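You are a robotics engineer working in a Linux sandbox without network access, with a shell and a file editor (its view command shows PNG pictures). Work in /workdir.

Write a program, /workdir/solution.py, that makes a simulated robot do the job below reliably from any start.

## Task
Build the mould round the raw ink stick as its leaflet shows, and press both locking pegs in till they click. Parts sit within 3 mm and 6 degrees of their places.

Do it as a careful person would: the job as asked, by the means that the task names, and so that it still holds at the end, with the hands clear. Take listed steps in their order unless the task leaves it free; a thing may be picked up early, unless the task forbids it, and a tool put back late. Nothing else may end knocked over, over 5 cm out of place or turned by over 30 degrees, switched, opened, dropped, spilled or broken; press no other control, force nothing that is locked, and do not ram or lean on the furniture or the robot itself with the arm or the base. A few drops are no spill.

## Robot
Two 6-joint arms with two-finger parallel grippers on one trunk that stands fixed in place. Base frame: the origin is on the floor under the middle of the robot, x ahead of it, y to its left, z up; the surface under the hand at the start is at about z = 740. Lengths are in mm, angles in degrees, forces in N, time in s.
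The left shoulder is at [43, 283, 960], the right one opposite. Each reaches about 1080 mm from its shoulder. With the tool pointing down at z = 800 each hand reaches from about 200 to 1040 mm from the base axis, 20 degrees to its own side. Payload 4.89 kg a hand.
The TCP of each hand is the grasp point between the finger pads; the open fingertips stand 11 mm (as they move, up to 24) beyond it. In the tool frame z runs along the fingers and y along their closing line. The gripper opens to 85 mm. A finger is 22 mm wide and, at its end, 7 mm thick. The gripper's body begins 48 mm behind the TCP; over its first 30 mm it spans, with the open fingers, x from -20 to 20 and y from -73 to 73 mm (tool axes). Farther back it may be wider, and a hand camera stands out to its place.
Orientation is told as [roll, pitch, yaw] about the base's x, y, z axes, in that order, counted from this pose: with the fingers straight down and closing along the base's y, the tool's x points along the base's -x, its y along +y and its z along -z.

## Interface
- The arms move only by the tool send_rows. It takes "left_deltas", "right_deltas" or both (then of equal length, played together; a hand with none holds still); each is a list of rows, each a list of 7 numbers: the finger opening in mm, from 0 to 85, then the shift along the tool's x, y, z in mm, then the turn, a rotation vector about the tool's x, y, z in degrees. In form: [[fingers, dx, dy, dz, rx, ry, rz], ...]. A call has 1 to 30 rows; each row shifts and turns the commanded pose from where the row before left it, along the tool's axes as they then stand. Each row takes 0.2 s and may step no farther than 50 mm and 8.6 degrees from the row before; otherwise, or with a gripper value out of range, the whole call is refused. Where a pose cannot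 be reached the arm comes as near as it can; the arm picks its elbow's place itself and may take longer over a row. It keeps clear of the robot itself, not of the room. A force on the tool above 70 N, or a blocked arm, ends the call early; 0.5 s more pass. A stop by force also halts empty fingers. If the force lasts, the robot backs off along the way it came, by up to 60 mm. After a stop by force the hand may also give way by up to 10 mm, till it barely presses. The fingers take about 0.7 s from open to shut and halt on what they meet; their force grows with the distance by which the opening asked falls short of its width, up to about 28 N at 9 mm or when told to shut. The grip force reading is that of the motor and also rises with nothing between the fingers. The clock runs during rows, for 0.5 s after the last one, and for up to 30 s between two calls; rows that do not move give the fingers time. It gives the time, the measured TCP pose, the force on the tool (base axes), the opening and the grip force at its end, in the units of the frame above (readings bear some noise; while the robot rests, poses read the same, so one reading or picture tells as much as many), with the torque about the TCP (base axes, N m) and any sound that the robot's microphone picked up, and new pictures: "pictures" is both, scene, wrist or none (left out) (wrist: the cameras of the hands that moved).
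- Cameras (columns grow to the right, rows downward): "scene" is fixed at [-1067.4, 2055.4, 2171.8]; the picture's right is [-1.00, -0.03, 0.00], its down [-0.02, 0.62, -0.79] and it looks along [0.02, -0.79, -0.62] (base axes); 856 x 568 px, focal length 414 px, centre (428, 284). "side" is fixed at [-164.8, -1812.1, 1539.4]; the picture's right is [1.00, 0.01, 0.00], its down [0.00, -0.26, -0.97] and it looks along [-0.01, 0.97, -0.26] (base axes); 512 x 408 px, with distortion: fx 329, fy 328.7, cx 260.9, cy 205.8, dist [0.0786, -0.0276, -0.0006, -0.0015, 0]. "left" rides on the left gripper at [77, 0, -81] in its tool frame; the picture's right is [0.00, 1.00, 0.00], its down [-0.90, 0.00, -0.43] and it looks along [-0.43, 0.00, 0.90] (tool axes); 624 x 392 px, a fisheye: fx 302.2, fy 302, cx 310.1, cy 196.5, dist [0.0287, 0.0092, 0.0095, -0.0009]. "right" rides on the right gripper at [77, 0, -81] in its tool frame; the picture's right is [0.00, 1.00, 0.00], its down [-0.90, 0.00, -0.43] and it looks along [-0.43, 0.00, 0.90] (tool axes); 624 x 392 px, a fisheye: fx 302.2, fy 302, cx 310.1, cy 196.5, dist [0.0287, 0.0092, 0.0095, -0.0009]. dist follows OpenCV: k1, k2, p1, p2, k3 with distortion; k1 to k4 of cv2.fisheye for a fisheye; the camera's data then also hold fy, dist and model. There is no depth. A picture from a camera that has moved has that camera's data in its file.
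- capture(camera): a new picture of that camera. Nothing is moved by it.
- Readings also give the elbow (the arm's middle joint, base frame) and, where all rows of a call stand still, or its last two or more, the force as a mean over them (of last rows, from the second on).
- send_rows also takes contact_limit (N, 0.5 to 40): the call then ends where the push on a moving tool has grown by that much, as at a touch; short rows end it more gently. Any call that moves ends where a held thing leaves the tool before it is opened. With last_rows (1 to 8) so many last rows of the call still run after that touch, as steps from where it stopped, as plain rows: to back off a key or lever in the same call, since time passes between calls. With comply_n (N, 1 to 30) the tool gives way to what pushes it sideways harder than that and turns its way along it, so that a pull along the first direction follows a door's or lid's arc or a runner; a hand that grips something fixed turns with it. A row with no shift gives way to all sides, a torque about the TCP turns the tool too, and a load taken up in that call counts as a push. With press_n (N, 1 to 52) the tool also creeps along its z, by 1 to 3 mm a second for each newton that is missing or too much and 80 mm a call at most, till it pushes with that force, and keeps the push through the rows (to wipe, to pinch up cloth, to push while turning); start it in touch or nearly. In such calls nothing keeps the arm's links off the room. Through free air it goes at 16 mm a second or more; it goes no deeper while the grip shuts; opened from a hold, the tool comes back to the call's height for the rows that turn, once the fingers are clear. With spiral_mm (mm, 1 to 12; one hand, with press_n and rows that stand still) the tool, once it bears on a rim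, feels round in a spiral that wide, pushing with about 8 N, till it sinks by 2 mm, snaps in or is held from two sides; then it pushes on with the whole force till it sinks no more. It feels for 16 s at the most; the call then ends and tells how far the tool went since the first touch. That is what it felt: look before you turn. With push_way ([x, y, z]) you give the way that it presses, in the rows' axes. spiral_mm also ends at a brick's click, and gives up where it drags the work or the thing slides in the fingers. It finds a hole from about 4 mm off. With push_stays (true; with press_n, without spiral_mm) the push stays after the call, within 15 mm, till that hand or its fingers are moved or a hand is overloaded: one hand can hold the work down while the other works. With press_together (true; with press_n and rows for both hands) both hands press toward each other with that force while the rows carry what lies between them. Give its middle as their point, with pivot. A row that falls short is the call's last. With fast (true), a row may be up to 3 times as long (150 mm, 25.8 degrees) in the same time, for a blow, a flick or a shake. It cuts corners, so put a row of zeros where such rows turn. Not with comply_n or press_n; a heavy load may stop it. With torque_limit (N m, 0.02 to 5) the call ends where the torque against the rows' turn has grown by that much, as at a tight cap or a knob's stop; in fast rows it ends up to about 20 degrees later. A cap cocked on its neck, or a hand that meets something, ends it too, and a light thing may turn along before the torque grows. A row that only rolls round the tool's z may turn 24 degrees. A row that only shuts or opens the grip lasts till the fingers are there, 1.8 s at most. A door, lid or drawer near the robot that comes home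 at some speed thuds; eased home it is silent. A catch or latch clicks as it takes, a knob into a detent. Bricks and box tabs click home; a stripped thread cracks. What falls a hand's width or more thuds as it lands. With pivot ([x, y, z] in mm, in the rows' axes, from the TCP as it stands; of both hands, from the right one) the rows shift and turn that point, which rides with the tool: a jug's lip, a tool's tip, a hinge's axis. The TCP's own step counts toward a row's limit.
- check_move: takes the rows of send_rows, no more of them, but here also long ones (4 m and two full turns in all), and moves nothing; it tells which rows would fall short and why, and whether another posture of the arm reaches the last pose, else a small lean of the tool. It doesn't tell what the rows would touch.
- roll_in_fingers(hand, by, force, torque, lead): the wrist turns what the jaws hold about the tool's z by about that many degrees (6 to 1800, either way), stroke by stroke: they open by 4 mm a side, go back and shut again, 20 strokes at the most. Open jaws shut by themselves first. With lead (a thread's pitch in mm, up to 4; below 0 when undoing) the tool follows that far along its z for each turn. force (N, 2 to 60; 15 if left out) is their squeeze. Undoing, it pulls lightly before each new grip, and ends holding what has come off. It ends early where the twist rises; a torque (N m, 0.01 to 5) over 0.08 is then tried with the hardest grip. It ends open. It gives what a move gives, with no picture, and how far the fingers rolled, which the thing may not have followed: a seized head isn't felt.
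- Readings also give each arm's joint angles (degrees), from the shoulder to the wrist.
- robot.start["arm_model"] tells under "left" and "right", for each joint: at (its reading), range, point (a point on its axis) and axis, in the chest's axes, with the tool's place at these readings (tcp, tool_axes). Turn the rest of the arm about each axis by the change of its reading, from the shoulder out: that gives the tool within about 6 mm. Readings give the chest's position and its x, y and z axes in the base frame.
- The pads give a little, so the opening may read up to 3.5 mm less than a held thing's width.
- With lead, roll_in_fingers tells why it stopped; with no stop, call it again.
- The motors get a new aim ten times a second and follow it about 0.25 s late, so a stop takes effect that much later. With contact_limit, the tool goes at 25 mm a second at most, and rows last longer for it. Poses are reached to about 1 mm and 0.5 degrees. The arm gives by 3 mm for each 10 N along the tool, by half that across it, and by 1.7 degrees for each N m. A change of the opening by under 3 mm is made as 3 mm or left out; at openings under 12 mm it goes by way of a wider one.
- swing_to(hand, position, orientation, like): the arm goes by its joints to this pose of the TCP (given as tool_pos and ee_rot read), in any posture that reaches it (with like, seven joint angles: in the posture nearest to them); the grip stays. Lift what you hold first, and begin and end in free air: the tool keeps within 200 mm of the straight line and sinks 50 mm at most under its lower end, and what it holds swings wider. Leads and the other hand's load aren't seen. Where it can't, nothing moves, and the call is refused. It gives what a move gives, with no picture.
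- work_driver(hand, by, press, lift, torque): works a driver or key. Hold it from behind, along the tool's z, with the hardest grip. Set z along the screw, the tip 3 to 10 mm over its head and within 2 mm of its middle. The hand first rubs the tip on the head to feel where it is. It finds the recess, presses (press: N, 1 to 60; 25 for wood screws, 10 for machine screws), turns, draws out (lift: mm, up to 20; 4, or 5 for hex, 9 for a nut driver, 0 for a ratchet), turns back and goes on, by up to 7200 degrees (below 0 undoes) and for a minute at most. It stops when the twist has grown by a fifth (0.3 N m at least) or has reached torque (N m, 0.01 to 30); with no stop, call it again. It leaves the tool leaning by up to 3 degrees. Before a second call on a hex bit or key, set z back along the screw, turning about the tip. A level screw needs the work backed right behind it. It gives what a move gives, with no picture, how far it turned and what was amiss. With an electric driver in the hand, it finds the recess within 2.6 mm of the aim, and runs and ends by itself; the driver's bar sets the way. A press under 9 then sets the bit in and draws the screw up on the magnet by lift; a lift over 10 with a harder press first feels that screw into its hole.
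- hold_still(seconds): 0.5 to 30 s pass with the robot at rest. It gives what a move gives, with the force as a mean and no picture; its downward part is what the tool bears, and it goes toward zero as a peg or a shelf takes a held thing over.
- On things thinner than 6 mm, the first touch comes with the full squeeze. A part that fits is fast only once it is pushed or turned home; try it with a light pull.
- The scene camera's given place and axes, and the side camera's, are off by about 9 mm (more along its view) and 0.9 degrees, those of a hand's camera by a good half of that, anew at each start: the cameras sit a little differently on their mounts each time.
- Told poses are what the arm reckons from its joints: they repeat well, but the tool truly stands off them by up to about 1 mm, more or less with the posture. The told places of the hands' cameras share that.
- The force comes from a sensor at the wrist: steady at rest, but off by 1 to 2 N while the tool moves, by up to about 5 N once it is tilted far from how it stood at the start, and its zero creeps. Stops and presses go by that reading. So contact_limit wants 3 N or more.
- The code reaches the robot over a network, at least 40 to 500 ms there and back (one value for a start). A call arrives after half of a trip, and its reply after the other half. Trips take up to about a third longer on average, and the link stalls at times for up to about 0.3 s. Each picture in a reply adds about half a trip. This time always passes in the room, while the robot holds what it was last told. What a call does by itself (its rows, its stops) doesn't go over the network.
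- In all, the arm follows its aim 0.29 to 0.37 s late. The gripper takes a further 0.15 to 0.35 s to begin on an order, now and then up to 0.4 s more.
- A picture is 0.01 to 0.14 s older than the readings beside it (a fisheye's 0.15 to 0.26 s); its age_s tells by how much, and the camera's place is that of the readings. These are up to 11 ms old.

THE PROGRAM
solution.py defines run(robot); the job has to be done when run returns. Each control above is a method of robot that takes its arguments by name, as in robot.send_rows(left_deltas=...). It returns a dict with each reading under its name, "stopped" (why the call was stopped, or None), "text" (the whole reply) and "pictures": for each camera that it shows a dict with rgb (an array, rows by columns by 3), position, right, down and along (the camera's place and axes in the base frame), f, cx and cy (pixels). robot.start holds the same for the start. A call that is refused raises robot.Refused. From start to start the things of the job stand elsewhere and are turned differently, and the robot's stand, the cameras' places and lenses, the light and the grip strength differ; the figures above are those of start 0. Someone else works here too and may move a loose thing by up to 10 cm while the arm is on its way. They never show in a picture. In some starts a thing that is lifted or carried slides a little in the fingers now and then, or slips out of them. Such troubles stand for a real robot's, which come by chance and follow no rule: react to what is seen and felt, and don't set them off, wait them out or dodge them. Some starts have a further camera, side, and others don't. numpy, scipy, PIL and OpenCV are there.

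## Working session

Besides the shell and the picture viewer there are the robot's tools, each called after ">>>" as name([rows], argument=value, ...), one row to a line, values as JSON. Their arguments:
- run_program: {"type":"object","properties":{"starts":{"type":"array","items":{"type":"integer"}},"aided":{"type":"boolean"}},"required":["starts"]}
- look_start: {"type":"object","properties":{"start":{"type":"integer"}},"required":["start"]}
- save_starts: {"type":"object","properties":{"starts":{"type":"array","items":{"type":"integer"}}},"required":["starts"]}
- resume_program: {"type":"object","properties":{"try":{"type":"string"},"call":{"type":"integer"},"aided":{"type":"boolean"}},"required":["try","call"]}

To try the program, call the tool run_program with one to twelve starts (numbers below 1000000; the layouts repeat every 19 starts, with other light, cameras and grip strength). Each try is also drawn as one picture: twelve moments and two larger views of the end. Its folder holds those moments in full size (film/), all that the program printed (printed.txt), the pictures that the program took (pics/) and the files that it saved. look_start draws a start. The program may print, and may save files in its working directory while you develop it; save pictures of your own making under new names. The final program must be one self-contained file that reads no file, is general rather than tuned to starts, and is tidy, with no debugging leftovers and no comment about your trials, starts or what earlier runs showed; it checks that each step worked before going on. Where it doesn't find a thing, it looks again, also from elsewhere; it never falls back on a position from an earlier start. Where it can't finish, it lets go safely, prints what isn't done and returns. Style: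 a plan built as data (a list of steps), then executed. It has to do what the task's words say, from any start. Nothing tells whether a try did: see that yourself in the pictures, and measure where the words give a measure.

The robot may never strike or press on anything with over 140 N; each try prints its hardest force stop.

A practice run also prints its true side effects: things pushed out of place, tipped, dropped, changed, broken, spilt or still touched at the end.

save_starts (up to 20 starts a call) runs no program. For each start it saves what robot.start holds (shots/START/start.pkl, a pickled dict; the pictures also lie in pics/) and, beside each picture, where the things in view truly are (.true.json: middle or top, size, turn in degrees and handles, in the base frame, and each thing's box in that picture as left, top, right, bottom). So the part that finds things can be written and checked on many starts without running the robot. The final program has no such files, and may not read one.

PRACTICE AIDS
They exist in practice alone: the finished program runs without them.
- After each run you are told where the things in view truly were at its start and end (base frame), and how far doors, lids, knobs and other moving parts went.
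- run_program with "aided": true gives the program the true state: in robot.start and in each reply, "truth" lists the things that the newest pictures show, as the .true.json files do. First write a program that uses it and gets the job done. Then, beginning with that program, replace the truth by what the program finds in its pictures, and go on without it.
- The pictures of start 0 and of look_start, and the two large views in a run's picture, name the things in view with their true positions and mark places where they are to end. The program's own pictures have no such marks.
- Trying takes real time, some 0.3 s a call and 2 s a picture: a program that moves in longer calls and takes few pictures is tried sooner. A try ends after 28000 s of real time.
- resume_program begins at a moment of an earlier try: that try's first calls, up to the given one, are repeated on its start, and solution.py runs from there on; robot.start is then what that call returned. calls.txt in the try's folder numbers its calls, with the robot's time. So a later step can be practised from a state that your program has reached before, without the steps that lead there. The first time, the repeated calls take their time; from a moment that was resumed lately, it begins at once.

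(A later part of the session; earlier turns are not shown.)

View /workdir/runs/002_start3/pics/000_left.png

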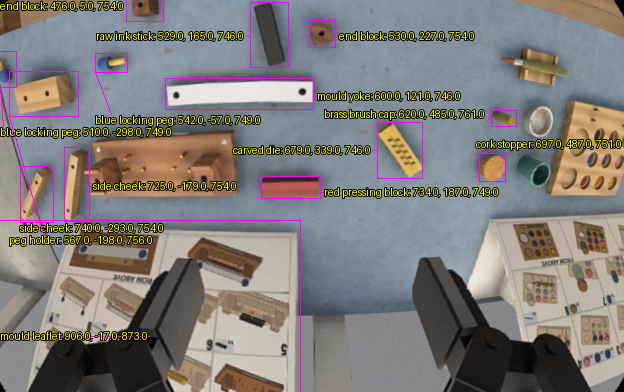

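View /workdir/view/a.png

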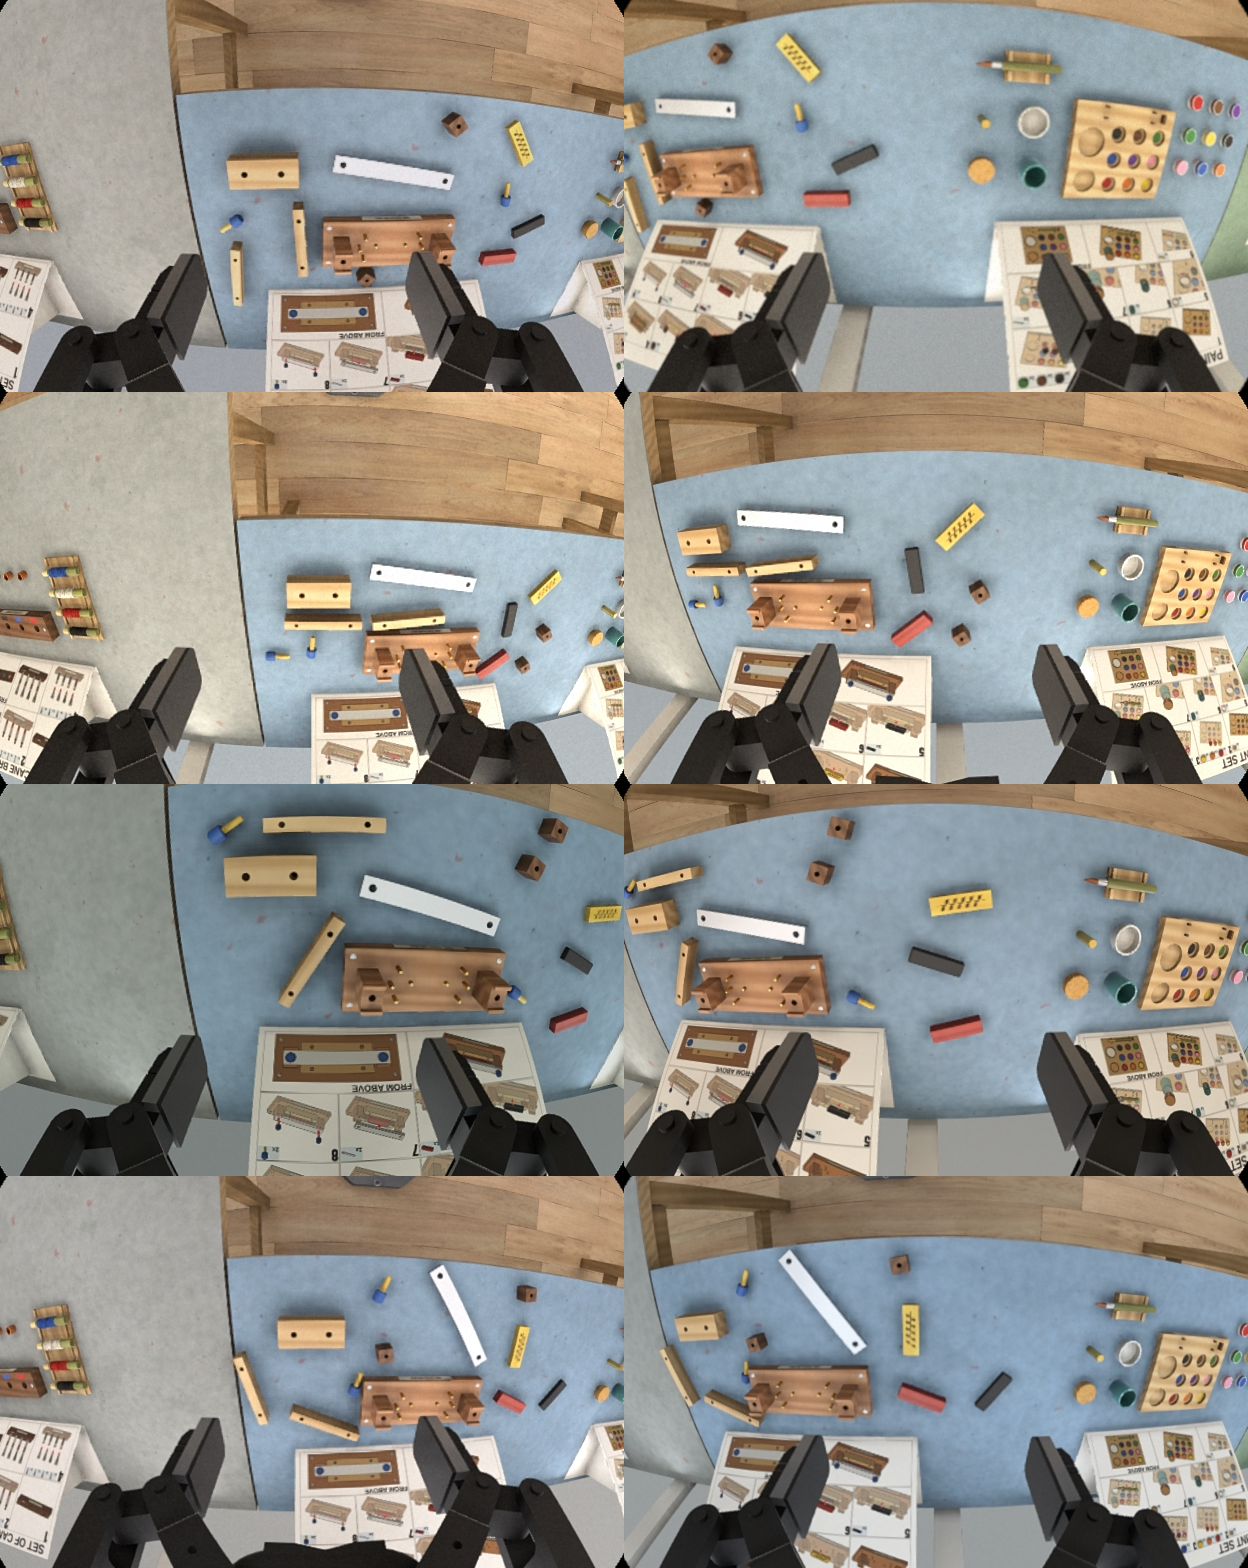

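```bash
cd /workdir; mkdir -p dev; cat > dev/lib0.py <<'E'
import numpy as np, cv2, pickle
from scipy.spatial.transform import Rotation as Rot
R0=np.diag([-1.,1.,-1.])
def rot(rpy): return Rot.from_euler('xyz',rpy,degrees=True).as_matrix()@R0
class Bot:
    def __init__(s,robot):
        s.r=robot; s.last=robot.start; s.open={'left':85.,'right':85.}; s.n=0
    def pose(s,h): return np.array(s.last[h+'_tool_pos'],float), rot(s.last[h+'_ee_rot'])
    def rows(s,h,p,R,step=40,turn=8,g=None,frm=None):
        p0,Ra=frm or s.pose(h)
        rv=Rot.from_matrix(Ra.T@R).as_rotvec(degrees=True)
        n=int(max(1,np.ceil(np.linalg.norm(p-p0)/step),np.ceil(np.linalg.norm(rv)/turn)))
        out=[];Rc=Ra
        for i in range(n):
            d=Rc.T@((p-p0)/n)
            out.append([s.open[h] if g is None else g,*map(float,d),*map(float,rv/n)])
            Rc=Rc@Rot.from_rotvec(rv/n,degrees=True).as_matrix()
        return out
    def send(s,h,rows,**k):
        k.setdefault('pictures','none')
        while rows:
            s.last=s.r.send_rows(**{h+'_deltas':rows[:30]},**k); rows=rows[30:]
            if s.last['stopped']: print('STOP',s.last['stopped']); break
        return s.last
    def move(s,h,p,rpy,step=40,**k):
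        R=rot(rpy) if np.ndim(rpy)==1 else rpy
        p=np.array(p,float)
        s.send(h,s.rows(h,p,R,step)+[[s.open[h],0,0,0,0,0,0]]*2,**k)
        q,Q=s.pose(h)
        print('move',h,np.round(p,1),'err',np.round(q-p,2),np.round(Rot.from_matrix(Q@R.T).as_rotvec(degrees=True),2),'F',s.last[h+'_wrist_force'],'t',s.last['time'])
    def grip(s,h,g):
        s.open[h]=g; s.send(h,[[g,0,0,0,0,0,0]]*3)
        print('grip',h,g,s.last[h+'_opening'],s.last[h+'_grasp_force'])
    def snap(s,h,name):
        r=s.r.capture(camera=h)
        pic=r['pictures'][h]
        pickle.dump((pic,{k:v for k,v in r.items() if k!='pictures'},{k:v for k,v in s.last.items() if k!='pictures'}),open(f'{name}.pkl','wb'))
        cv2.imwrite(f'{name}.png',pic['rgb'][:,:,::-1])
        return pic
E
cat dev/lib0.py - > solution.py <<'E'
def cam_to_tool(c,rpy):
    R=rot(rpy); return np.array(c,float)-R@np.array([77,0,-81.])
def run(robot):
    b=Bot(robot)
    b.move('right',[570,-400,1060],[0,0,0])
    h='left'
    b.move(h,cam_to_tool([700,64,1050],[0,-25,0]),[0,-25,0]); b.snap(h,'leaf0')
    print(b.last['text'])
    i=1
    for z,x in ((1060,790),(990,750),(920,710)):
        for y in (170,64,-40):
            b.move(h,cam_to_tool([x,y,z],[0,-30,0]),[0,-30,0]); b.snap(h,f'leaf{i}'); i+=1
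    b.move(h,[700,64,1000],[0,0,0])
    b.move(h,[740,70,900],[0,0,0]); b.snap(h,'base0')
    b.move(h,[740,70,850],[0,0,0]); b.snap(h,'base1')
    b.move(h,[700,70,830],[0,0,0]); b.snap(h,'base2')
    b.move(h,cam_to_tool([600,70,850],[0,-25,0]),[0,-25,0]); b.snap(h,'base3')
    r=robot.capture(camera='left'); print(r['text'], r.keys())
E
```

```text
(no output)
```

>>> run_program(starts=[0], aided=true)

```text
start 0: the program ran to its end; ended at 31 s after 31 calls; force stops 0; side effects: none; picture: runs/003_start0/film.png
truly, at the start (base frame, mm): carved die middle [740.0, 258.0, 746.0], turned -124.0 degrees; end block middle [722.0, 367.0, 754.0], turned -42.0 degrees; side cheek middle [720.0, -196.0, 754.0], turned -179.0 degrees; end block middle [825.0, -39.0, 754.0], turned -19.0 degrees; side cheek middle [762.0, -116.0, 754.0], turned 157.0 degrees; raw ink stick middle [569.0, 162.0, 746.0], turned 92.0 degrees; red pressing block middle [596.0, 257.0, 749.0], turned -31.0 degrees; mould yoke middle [663.0, 83.0, 746.0], turned 105.0 degrees; blue locking peg middle [593.0, -236.0, 749.0], turned -179.0 degrees; blue locking peg middle [554.0, -26.0, 749.0], turned 117.0 degrees; peg holder middle [617.0, -148.0, 756.0], turned -90.0 degrees; mould leaflet middle [954.0, 64.0, 873.0], turned -89.0 degrees; brass brush cap middle [670.0, 535.0, 761.0], turned -90.0 degrees
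truly, at the end (base frame, mm): carved die middle [740.0, 258.0, 746.0], turned -124.0 degrees; end block middle [722.0, 367.0, 754.0], turned -42.0 degrees; side cheek middle [720.0, -196.0, 754.0], turned -179.0 degrees; end block middle [825.0, -39.0, 754.0], turned -19.0 degrees; side cheek middle [762.0, -116.0, 754.0], turned 157.0 degrees; raw ink stick middle [569.0, 162.0, 746.0], turned 92.0 degrees; red pressing block middle [596.0, 257.0, 749.0], turned -31.0 degrees; mould yoke middle [663.0, 83.0, 746.0], turned 105.0 degrees; blue locking peg middle [593.0, -236.0, 749.0], turned -179.0 degrees; blue locking peg middle [554.0, -26.0, 749.0], turned 117.0 degrees; peg holder middle [617.0, -148.0, 756.0], turned -90.0 degrees; mould leaflet middle [954.0, 64.0, 873.0], turned -89.0 degrees; blue-bound cane middle [575.0, -655.0, 755.0], turned -179.0 degrees; white-bound cane middle [621.0, -655.0, 755.0], turned -179.0 degrees; red-bound cane middle [667.0, -655.0, 755.0], turned -179.0 degrees; cane rest middle [642.0, -655.0, 746.0], turned -90.0 degrees
move right [ 570. -400. 1060.] err [-0.1  0.   0.1] [0. 0. 0.] F [-0.2, -0.4, 0.1] t 1.7
move left [ 804.    64.  1009.1] err [-0.12  0.3   0.17] [-0.27  0.1   0.17] F [-0.5, 1.1, -0.5] t 3.9
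time: 3.9
left_tool_pos: [803.9, 64.3, 1009.3]
left_ee_rot: [-0.3, -24.9, 0.3]
left_wrist_force: [-0.5, 1.1, -0.5]
left_mean force: [0.18, 0.71, -0.12]
left_wrist_torque: [-0.18, -0.13, -0.03]
left_opening: 85.1
left_grasp_force: 0.0
left_joint angles: [18.4, 36.7, 0.0, 69.9, 130.5, 97.4, 17.0]
left_elbow: [298.9, 332.9, 1301.0]
right_tool_pos: [569.8, -399.9, 1060.1]
right_ee_rot: [0.0, 0.0, 0.0]
right_wrist_force: [0.1, -0.2, -0.2]
right_mean force: [-0.2, -0.14, -0.16]
right_wrist_torque: [0.01, 0.02, 0.01]
right_opening: 85.1
right_grasp_force: 0.0
right_joint angles: [-13.0, 1.2, 0.0, 101.0, 102.2, 90.0, -13.0]
right_elbow: [69.8, -414.9, 1385.1]
left joints allow a turn about the tool's z of: [190.0, -150.0]
chest position: [0.3, 0.0, 960.0]
chest axes: [[1.0, 0.0, -0.0001], [0.0, 1.0, 0.0], [0.0001, 0.0, 1.0]]
move left [ 897.2  170.  1028.4] err [-0.18 -0.3   0.35] [ 0.26 -0.    0.15] F [-0.1, 1.1, -0.1] t 6.0
move left [ 897.2   64.  1028.4] err [0.12 0.3  0.05] [-0.09  0.   -0.25] F [0.4, 1.7, -0.2] t 7.8
move left [ 897.2  -40.  1028.4] err [-0.08  0.1  -0.55] [-0.09  0.   -0.25] F [0.2, 1.4, -0.4] t 9.5
move left [857.2 170.  958.4] err [-0.48 -0.1   1.05] [-0.09 -0.    0.25] F [-0.2, 1.4, 0.2] t 11.9
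move left [857.2  64.  958.4] err [-0.38 -0.1  -0.95] [-0.09 -0.    0.15] F [0.0, 1.1, 0.0] t 13.6
move left [857.2 -40.  958.4] err [-0.38  0.2  -0.15] [ 0.43 -0.   -0.25] F [-0.1, 1.1, -0.3] t 15.4
move left [817.2 170.  888.4] err [ 0.12  0.   -0.05] [0.09 0.   0.05] F [0.2, 0.8, -0.4] t 17.8
move left [817.2  64.  888.4] err [-0.28 -0.6  -0.05] [0.09 0.   0.05] F [-0.1, 1.1, 0.3] t 19.6
move left [817.2 -40.  888.4] err [ 0.32 -0.1   0.35] [-0.26  0.1   0.15] F [0.0, 1.2, -0.4] t 21.4
move left [ 700.   64. 1000.] err [-0.1  0.7  0.2] [-0.1 -0.1 -0.2] F [0.2, -0.1, -0.1] t 23.6
move left [740.  70. 900.] err [ 0.2  0.5 -0.4] [-0.1  0.  -0.2] F [0.6, 0.1, -0.4] t 25.2
move left [740.  70. 850.] err [0.5 0.4 0.7] [-0.1 -0.1  0.3] F [-0.1, 0.4, -0.7] t 26.8
move left [700.  70. 830.] err [-0.5 -0.1 -0.4] [ 0.4 -0.1 -0.2] F [0.5, -0.2, 0.0] t 28.4
move left [704.   70.  809.1] err [-0.42  0.    0.17] [0. 0. 0.] F [0.0, 1.3, 0.2] t 30.3
taken dict_keys(['stopped', 'text', 'taken', 'truth', 'pictures'])
```

```bash
cd /workdir; ls runs/003_start0 runs/003_start0/*/ | head -80; cat runs/003_start0/calls.txt | head -20; cd runs/003_start0; python3 - <<'E'
import cv2,glob,numpy as np
fs=sorted(glob.glob('**/leaf*.png',recursive=True)); print(fs)
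ims=[cv2.imread(f)[::-1,::-1] for f in fs]
cv2.imwrite('/workdir/view/a.png',cv2.resize(ims[0],None,fx=2.5,fy=2.5,interpolation=cv2.INTER_CUBIC))
cv2.imwrite('/workdir/view/b.png',np.vstack([np.hstack(ims[1+3*i:4+3*i]) for i in range(3)]))
E
```

```text
runs/003_start0:
base0.pkl
base0.png
base1.pkl
base1.png
base2.pkl
base2.png
base3.pkl
base3.png
calls.txt
film
film.png
leaf0.pkl
leaf0.png
leaf1.pkl
leaf1.png
leaf2.pkl
leaf2.png
leaf3.pkl
leaf3.png
leaf4.pkl
leaf4.png
leaf5.pkl
leaf5.png
leaf6.pkl
leaf6.png
leaf7.pkl
leaf7.png
leaf8.pkl
leaf8.png
leaf9.pkl
leaf9.png
pics
printed.txt
solution.py

runs/003_start0/film/:
00_0s.png
01_6s.png
02_6s.png
03_12s.png
04_12s.png
05_18s.png
06_18s.png
07_24s.png
08_24s.png
09_30s.png
10_30s.png
11_31s.png

runs/003_start0/pics/:
000_left.json
000_left.png
000_right.json
000_right.png
000_scene.json
000_scene.png
000_side.json
000_side.png
003_left.json
003_left.png
006_left.json
006_left.png
008_left.json
008_left.png
010_left.json
010_left.png
013_left.json
013_left.png
015_left.json
015_left.png
017_left.json
017_left.png
020_left.json
020_left.png
022_left.json
022_left.png
024_left.json
024_left.png
028_left.json
1 1.7 s send_rows
2 3.9 s send_rows
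3 4.0 s capture
4 6.0 s send_rows
5 6.0 s capture
6 7.8 s send_rows
7 7.8 s capture
8 9.5 s send_rows
9 9.6 s capture
10 11.9 s send_rows
11 11.9 s capture
12 13.6 s send_rows
13 13.7 s capture
14 15.4 s send_rows
15 15.5 s capture
16 17.8 s send_rows
17 17.9 s capture
18 19.6 s send_rows
19 19.6 s capture
20 21.4 s send_rows
['leaf0.png', 'leaf1.png', 'leaf2.png', 'leaf3.png', 'leaf4.png', 'leaf5.png', 'leaf6.png', 'leaf7.png', 'leaf8.png', 'leaf9.png']
```

View /workdir/view/a.png

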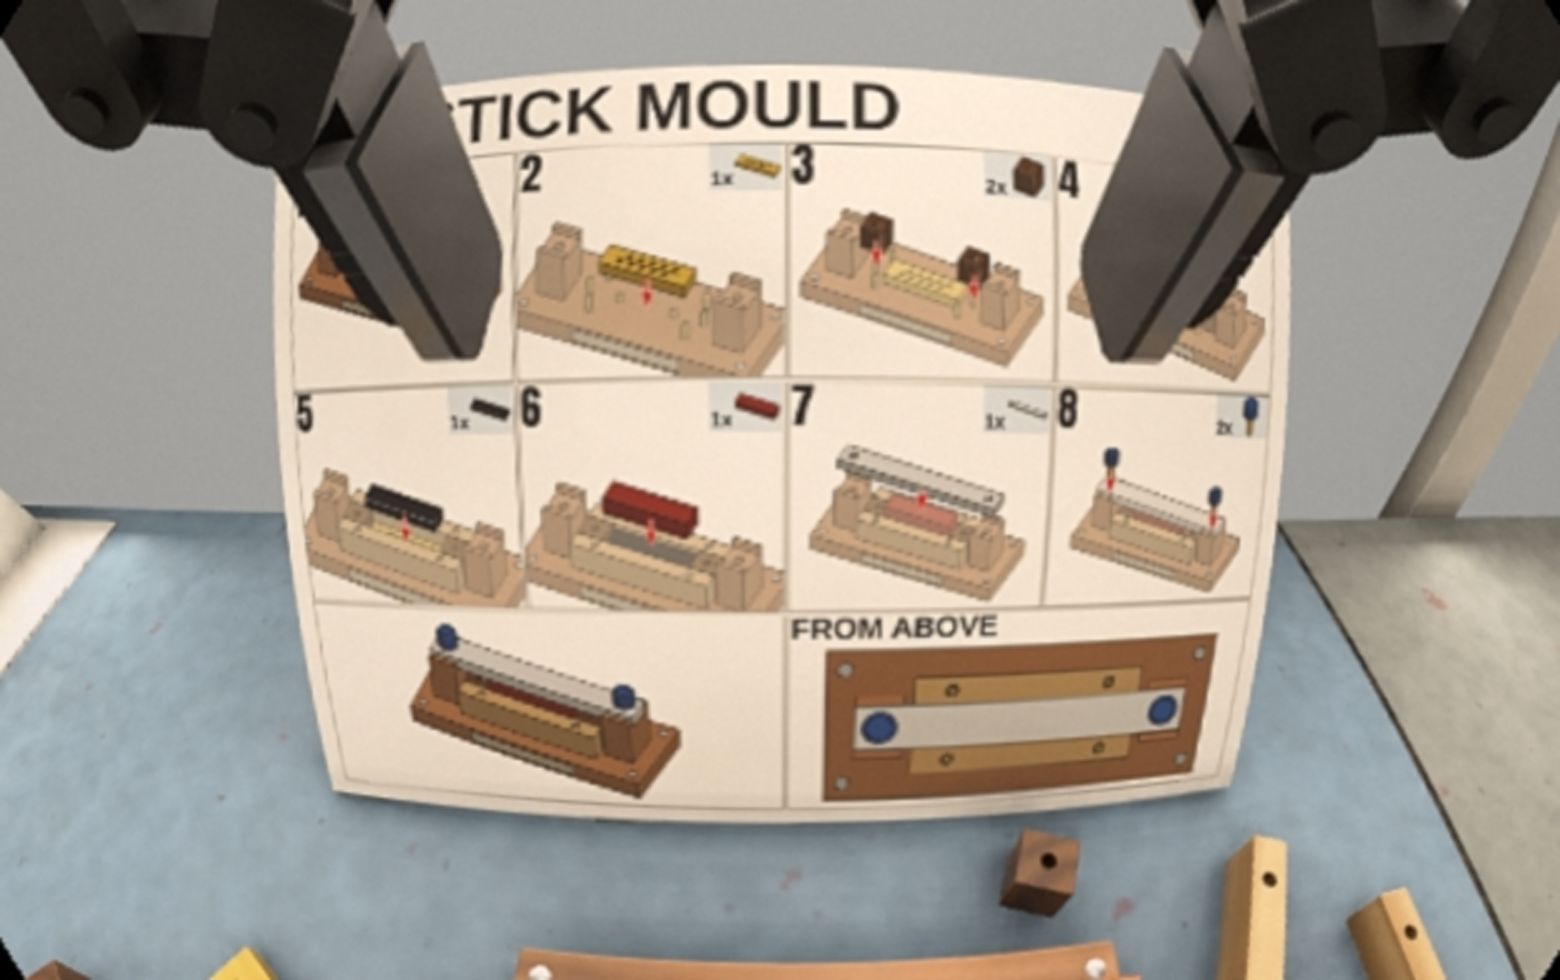

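View /workdir/view/b.png

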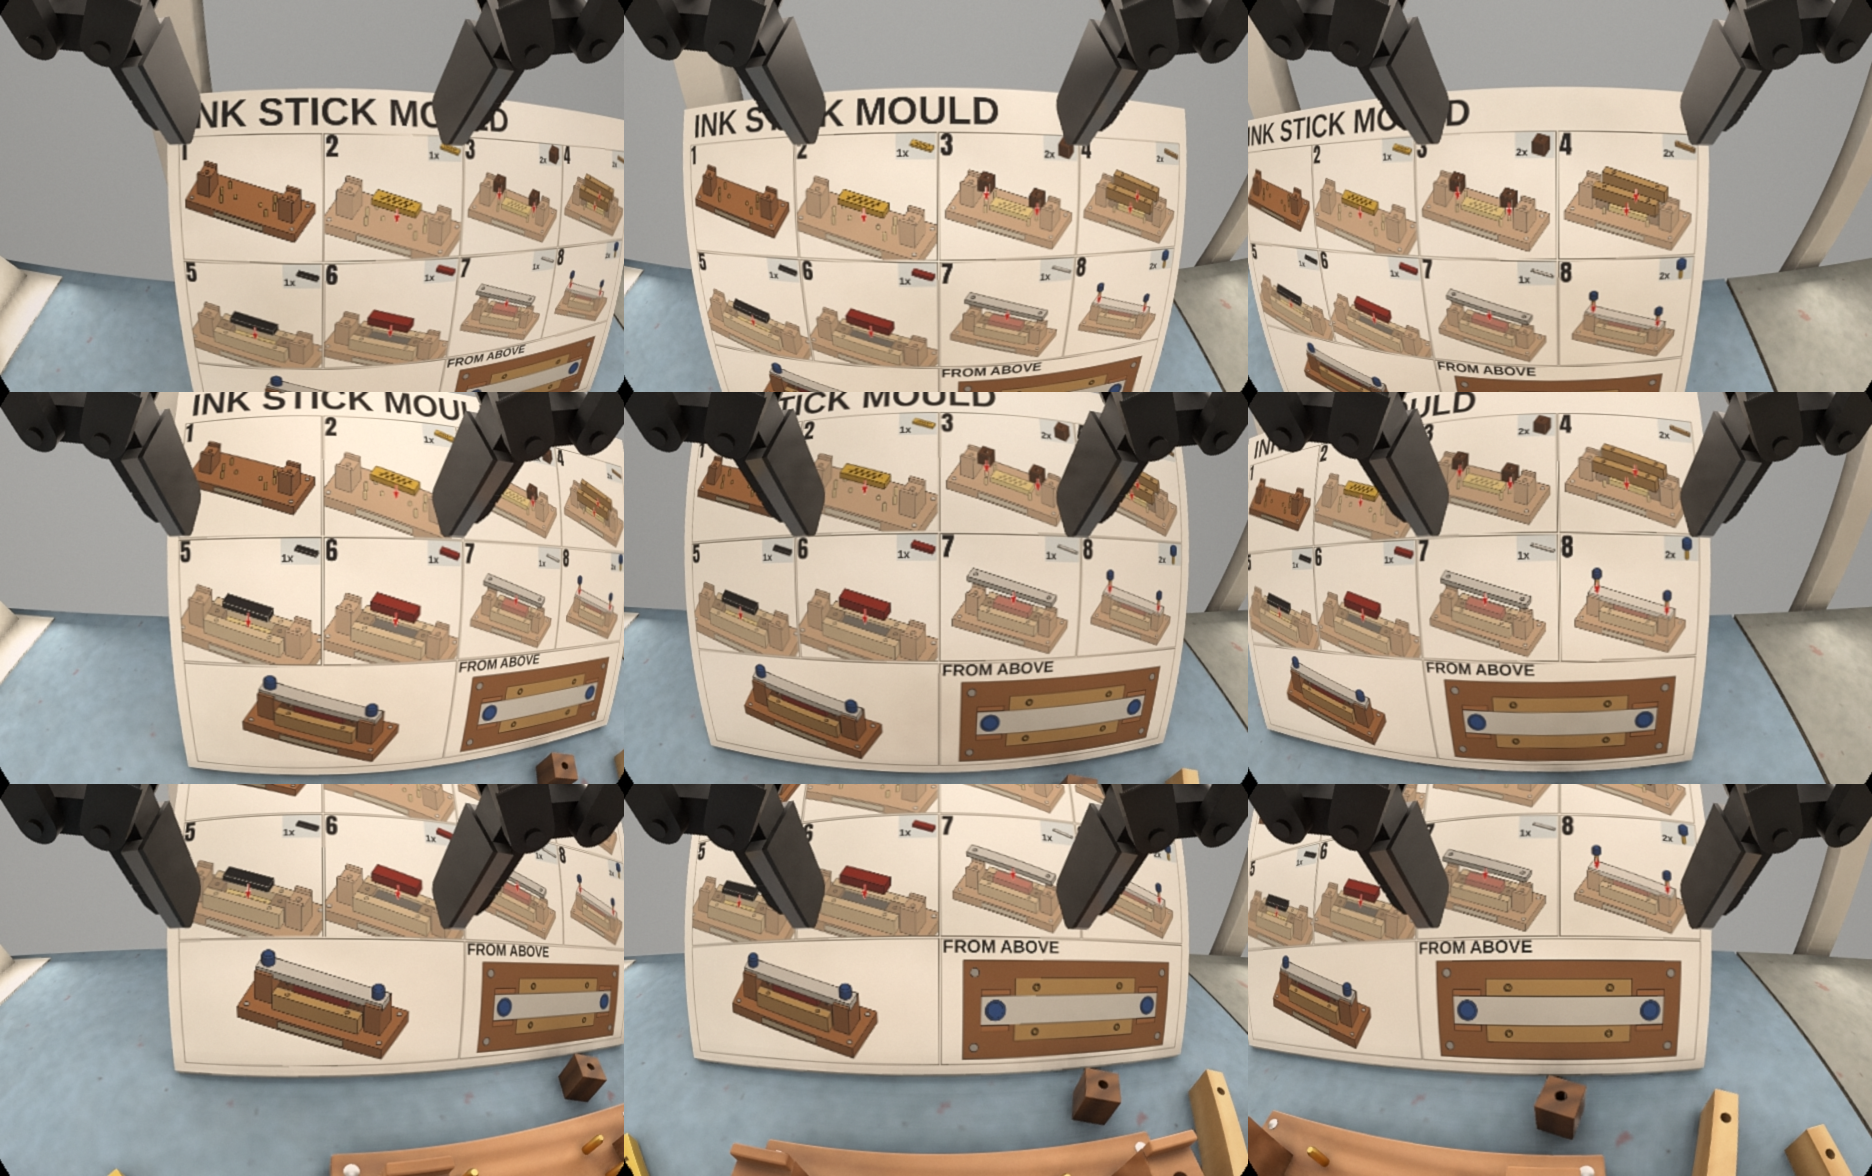

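```bash
cd /workdir/runs/003_start0; python3 - <<'E'
import cv2,glob,numpy as np
ims=[cv2.resize(cv2.imread(f'base{i}.png')[::-1,::-1],None,fx=1.6,fy=1.6,interpolation=cv2.INTER_CUBIC) for i in range(4)]
cv2.imwrite('/workdir/view/a.png',np.vstack([np.hstack(ims[:2]),np.hstack(ims[2:])]))
ims=[cv2.imread(f'leaf{i}.png')[::-1,::-1] for i in range(10)]
a=cv2.resize(ims[4][20:280,170:470],None,fx=3.3,fy=3.3,interpolation=cv2.INTER_CUBIC)
b=cv2.resize(ims[6][20:280,170:470],None,fx=3.3,fy=3.3,interpolation=cv2.INTER_CUBIC)
cv2.imwrite('/workdir/view/b.png',np.hstack([a,b]))
E
```

```text
(no output)
```

View /workdir/view/a.png

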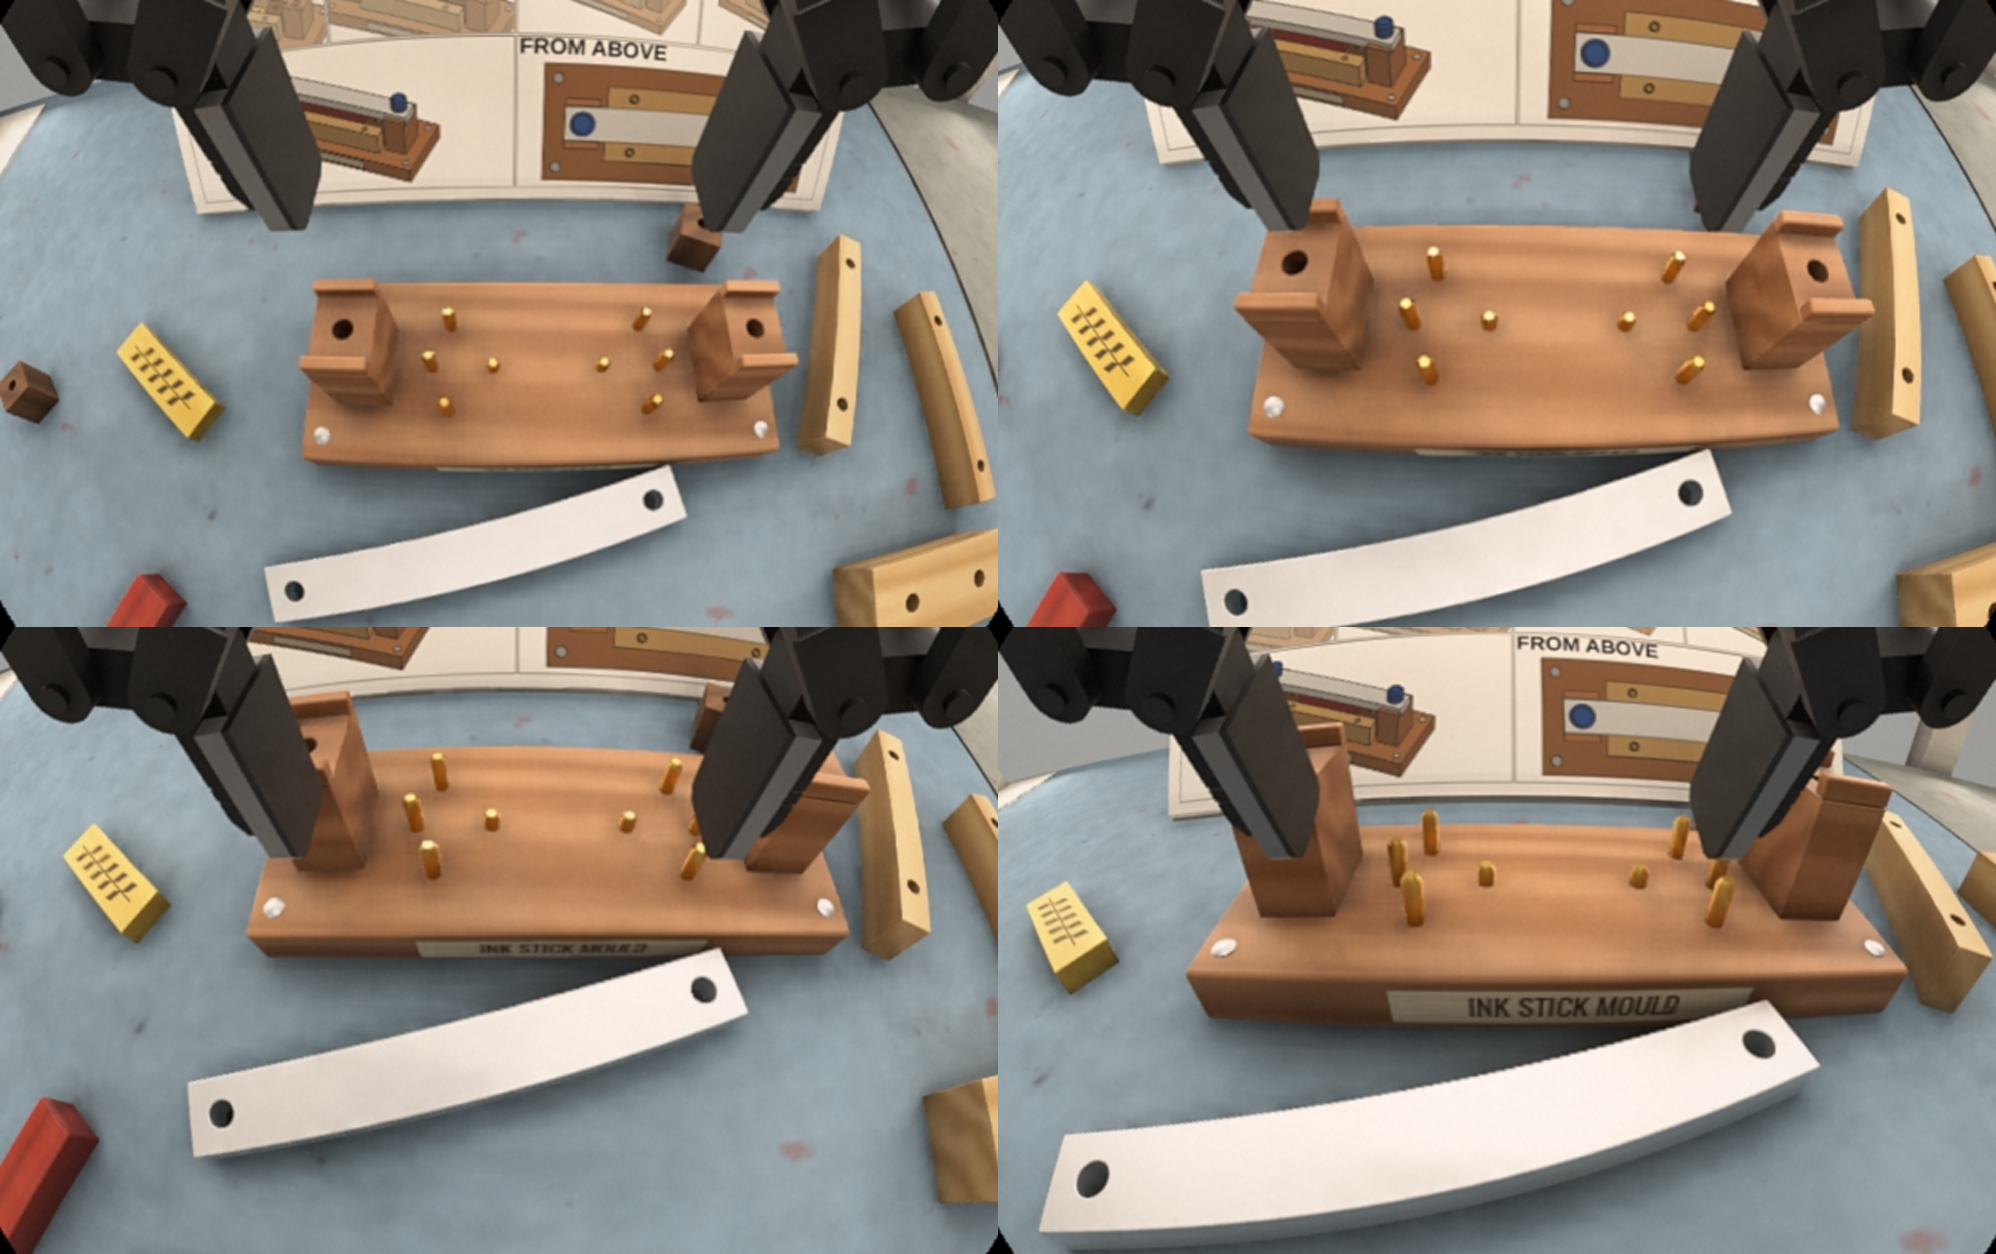

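View /workdir/view/b.png

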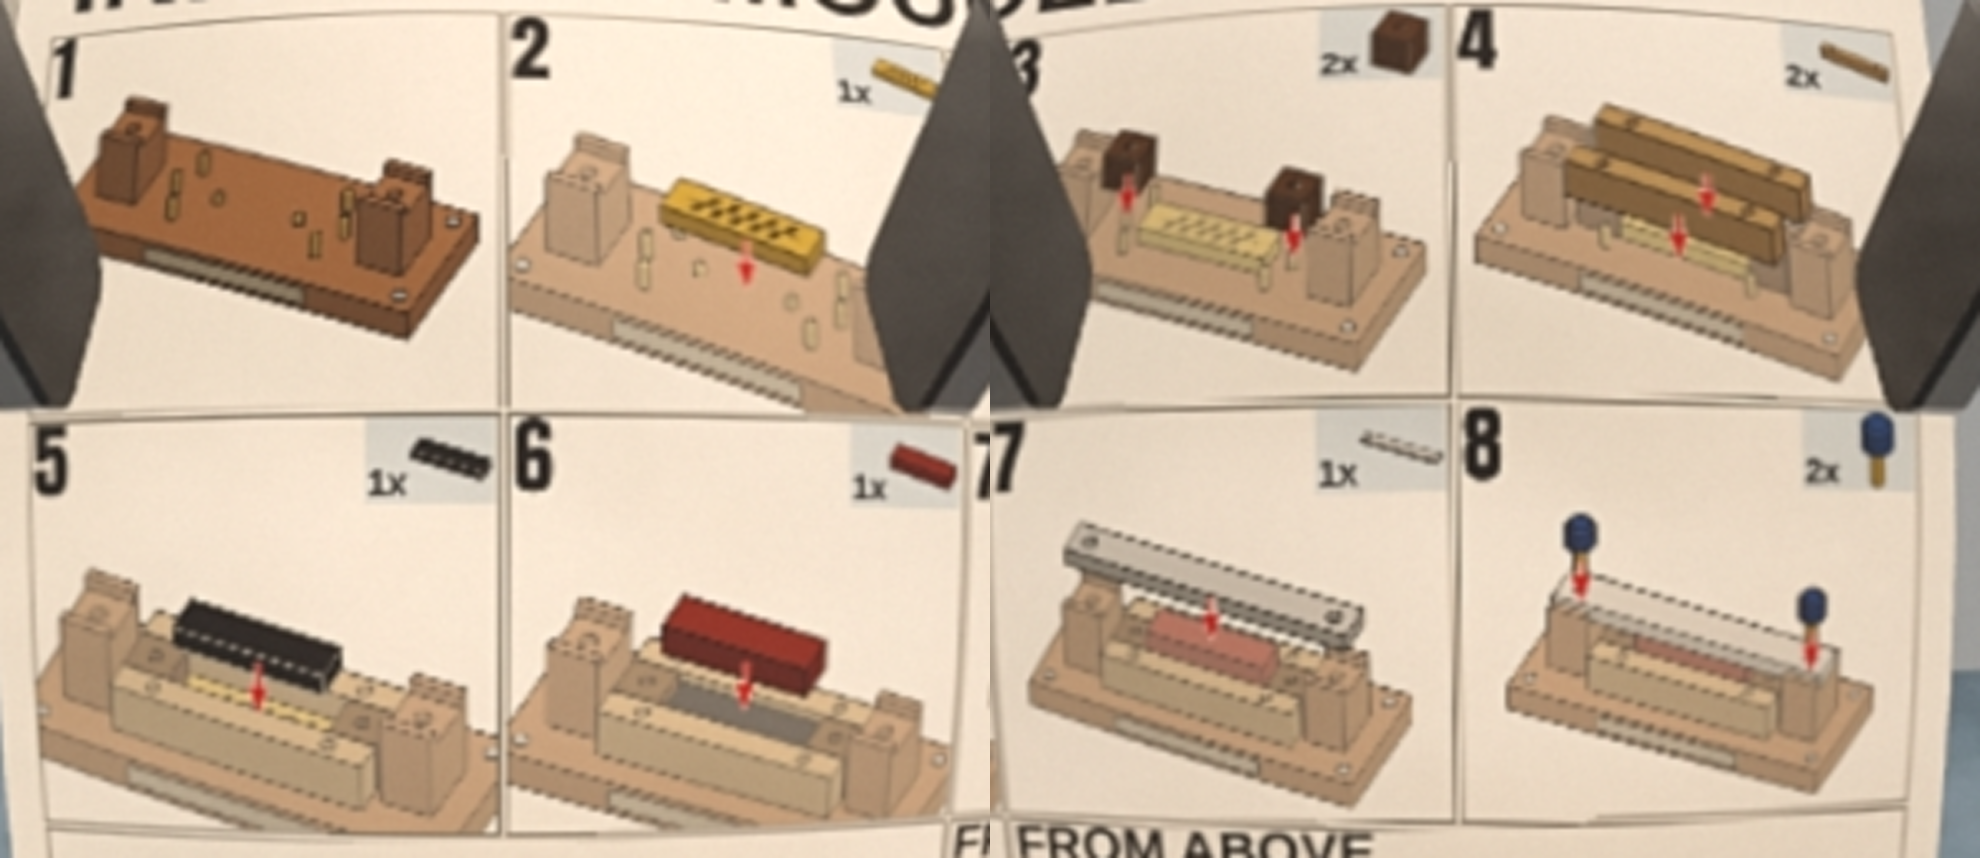

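```bash
cd /workdir; cat dev/lib0.py - > solution.py <<'E'
def run(robot):
    b=Bot(robot)
    b.move('right',[570,-400,1060],[0,0,0])
    h='left'
    b.move(h,[700,70,900],[0,0,0])
    def show(t):
        print(t,b.last[h+'_tool_pos'],b.last[h+'_ee_rot'],b.last['time'])
    show('0')
    for i in range(3):
        b.send(h,[[85,0,0,0,0,0,0]]*2); show('still')
    for d in (0.2,0.2,0.2,0.5,0.5,-0.5,-0.5,1,1,-1,-1,5,-5):
        b.send(h,[[85,0,d,0,0,0,0]]+[[85,0,0,0,0,0,0]]*2); show(f'dy {d}')
    for d in (0.3,0.3,-0.3,-0.3):
        b.send(h,[[85,0,0,0,0,0,d]]+[[85,0,0,0,0,0,0]]*2); show(f'rz {d}')
    for i in range(3):
        b.send(h,[[85,0,0,2,0,0,0]]*5); show(f'dz 10')
    k=0
    for yaw,p in ((0,[745,70,890]),(0,[720,70,850]),(0,[720,120,850]),(0,[720,20,850]),(45,[750,90,860]),(90,[750,70,900]),(90,[750,70,850]),(90,[750,30,845]),(90,[720,60,870]),(120,[750,70,880]),(45,[750,50,880]),(-45,[750,50,860]),(-90,[750,70,900]),(-90,[750,70,850]),(-90,[750,110,845]),(-90,[780,80,870]),(-120,[750,70,880])):
        b.move(h,p,[0,0,yaw]); b.snap(h,f'cal{k:02d}'); k+=1
    b.move(h,[700,70,900],[0,0,0])
    for rpy,p in (([0,-25,0],[704,70,815]),([0,-40,0],[690,70,800]),([0,20,0],[770,70,900]),([0,-30,90],[750,20,850]),([0,-30,-90],[750,120,850])):
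        b.move(h,[720,70,900],rpy); b.move(h,p,rpy); b.snap(h,f'cal{k:02d}'); k+=1
        b.move(h,[720,70,900],rpy)
    b.move(h,[650,320,900],[0,0,0])
    b.move(h,[650,320,790],[0,0,0])
    for g in (85,60,45,36,30,24,16,8,0):
        b.grip(h,g); b.snap(h,f'fing{g:02d}')
        b.move(h,[650,320,772],[0,0,0])
        b.send(h,[[g,0,0,1,0,0,0]]*25,contact_limit=4)
        print(g,b.last[h+'_tool_pos'],b.last[h+'_wrist_force'],b.last[h+'_opening'])
        if g==85: print(b.last['text'])
        b.move(h,[650,320,790],[0,0,0])
E
```

```text
(no output)
```

>>> run_program(starts=[0])

```text
start 0: the program ran to its end; ended at 174 s after 127 calls; force stops 0; side effects: none; picture: runs/004_start0/film.png
truly, at the start (base frame, mm): carved die middle [740.0, 258.0, 746.0], turned -124.0 degrees; end block middle [722.0, 367.0, 754.0], turned -42.0 degrees; side cheek middle [720.0, -196.0, 754.0], turned -179.0 degrees; end block middle [825.0, -39.0, 754.0], turned -19.0 degrees; side cheek middle [762.0, -116.0, 754.0], turned 157.0 degrees; raw ink stick middle [569.0, 162.0, 746.0], turned 92.0 degrees; red pressing block middle [596.0, 257.0, 749.0], turned -31.0 degrees; mould yoke middle [663.0, 83.0, 746.0], turned 105.0 degrees; blue locking peg middle [593.0, -236.0, 749.0], turned -179.0 degrees; blue locking peg middle [554.0, -26.0, 749.0], turned 117.0 degrees; peg holder middle [617.0, -148.0, 756.0], turned -90.0 degrees; mould leaflet middle [954.0, 64.0, 873.0], turned -89.0 degrees; brass brush cap middle [670.0, 535.0, 761.0], turned -90.0 degrees
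truly, at the end (base frame, mm): carved die middle [740.0, 258.0, 746.0], turned -124.0 degrees; end block middle [722.0, 367.0, 754.0], turned -42.0 degrees; side cheek middle [720.0, -196.0, 754.0], turned -179.0 degrees; end block middle [825.0, -39.0, 754.0], turned -19.0 degrees; side cheek middle [762.0, -116.0, 754.0], turned 157.0 degrees; raw ink stick middle [569.0, 162.0, 746.0], turned 92.0 degrees; red pressing block middle [596.0, 257.0, 749.0], turned -31.0 degrees; mould yoke middle [663.0, 83.0, 746.0], turned 105.0 degrees; blue locking peg middle [593.0, -236.0, 749.0], turned -179.0 degrees; blue locking peg middle [554.0, -26.0, 749.0], turned 117.0 degrees; brass brush cap middle [670.0, 535.0, 761.0], turned -90.0 degrees; cork stopper middle [747.0, 537.0, 751.0], turned -90.0 degrees; pocket brush middle [589.0, 585.0, 752.0], turned 0.0 degrees; brush rest middle [590.0, 600.0, 746.0], turned -90.0 degrees; white mixing dish middle [670.0, 612.0, 749.0], turned -90.0 degrees; teal water pot middle [747.0, 615.0, 761.0], turned -90.0 degrees
0.5] t 130.7
grip left 36 36.5 0.0
move left [650. 320. 772.] err [ 0.1  0.1 -0.6] [ 0.1 -0.1  0.2] F [-0.1, 0.7, 0.5] t 133.8
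STOP stopped in row 11 (left hand): the force on the tool changed by as much as was asked; the commanded pose now lies on the row's line, as far along as the tool got
36 [650.3, 319.9, 762.5] [0.1, 1.2, 0.3] 36.5
move left [650. 320. 790.] err [-0.5 -0.3  0.5] [ 0.1 -0.1  0.2] F [0.0, 1.1, -0.4] t 137.8
grip left 30 30.4 0.0
move left [650. 320. 772.] err [-0.2 -0.3 -0.5] [-0.4  0.1  0.1] F [-0.5, 1.2, -0.1] t 140.8
STOP stopped in row 11 (left hand): the force on the tool changed by as much as was asked; the commanded pose now lies on the row's line, as far along as the tool got
30 [649.9, 319.6, 763.3] [0.6, 0.4, 0.6] 30.4
move left [650. 320. 790.] err [0.1 0.2 0.2] [ 0.1  0.1 -0.4] F [0.2, 0.4, -0.7] t 144.8
grip left 24 24.3 0.0
move left [650. 320. 772.] err [ 0.2  0.2 -0.5] [0.1 0.1 0.1] F [0.4, 0.5, -0.1] t 148.0
STOP stopped in row 12 (left hand): the force on the tool changed by as much as was asked; the commanded pose now lies on the row's line, as far along as the tool got
24 [650.1, 320.1, 763.8] [0.6, 0.5, 0.2] 24.3
move left [650. 320. 790.] err [ 0.  -0.1 -0.6] [ 0.1 -0.3  0.1] F [-0.1, 0.9, -0.9] t 152.2
grip left 16 16.3 0.0
move left [650. 320. 772.] err [-0.1 -0.2  0. ] [0.1 0.2 0.1] F [0.4, 0.8, -0.1] t 155.3
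STOP stopped in row 11 (left hand): the force on the tool changed by as much as was asked; the commanded pose now lies on the row's line, as far along as the tool got
16 [650.2, 319.7, 763.9] [-0.1, 0.9, 0.5] 16.3
move left [650. 320. 790.] err [-0.7  0.1 -0.3] [-0.4 -0.3  0.1] F [0.5, 0.8, -0.9] t 159.3
grip left 8 8.7 0.0
move left [650. 320. 772.] err [ 0.  -0.4  0.8] [ 0.1  0.2 -0.4] F [0.5, 0.8, 0.2] t 162.3
STOP stopped in row 12 (left hand): the force on the tool changed by as much as was asked; the commanded pose now lies on the row's line, as far along as the tool got
8 [649.9, 319.4, 763.8] [0.3, 0.9, 0.6] 8.7
move left [650. 320. 790.] err [ 0.  -0.3  0. ] [0.1 0.  0.1] F [0.0, 1.0, -0.5] t 166.5
grip left 0 0.0 22.6
move left [650. 320. 772.] err [0.2 1.2 0. ] [0.1 0.  0.1] F [0.2, 1.2, 0.3] t 169.9
STOP stopped in row 11 (left hand): the force on the tool changed by as much as was asked; the commanded pose now lies on the row's line, as far along as the tool got
0 [650.4, 320.7, 763.6] [0.2, 0.5, 0.7] 0.0
move left [650. 320. 790.] err [-0.8 -0.2  0.1] [0.1 0.  0.1] F [0.2, 0.5, -0.8] t 173.9
```

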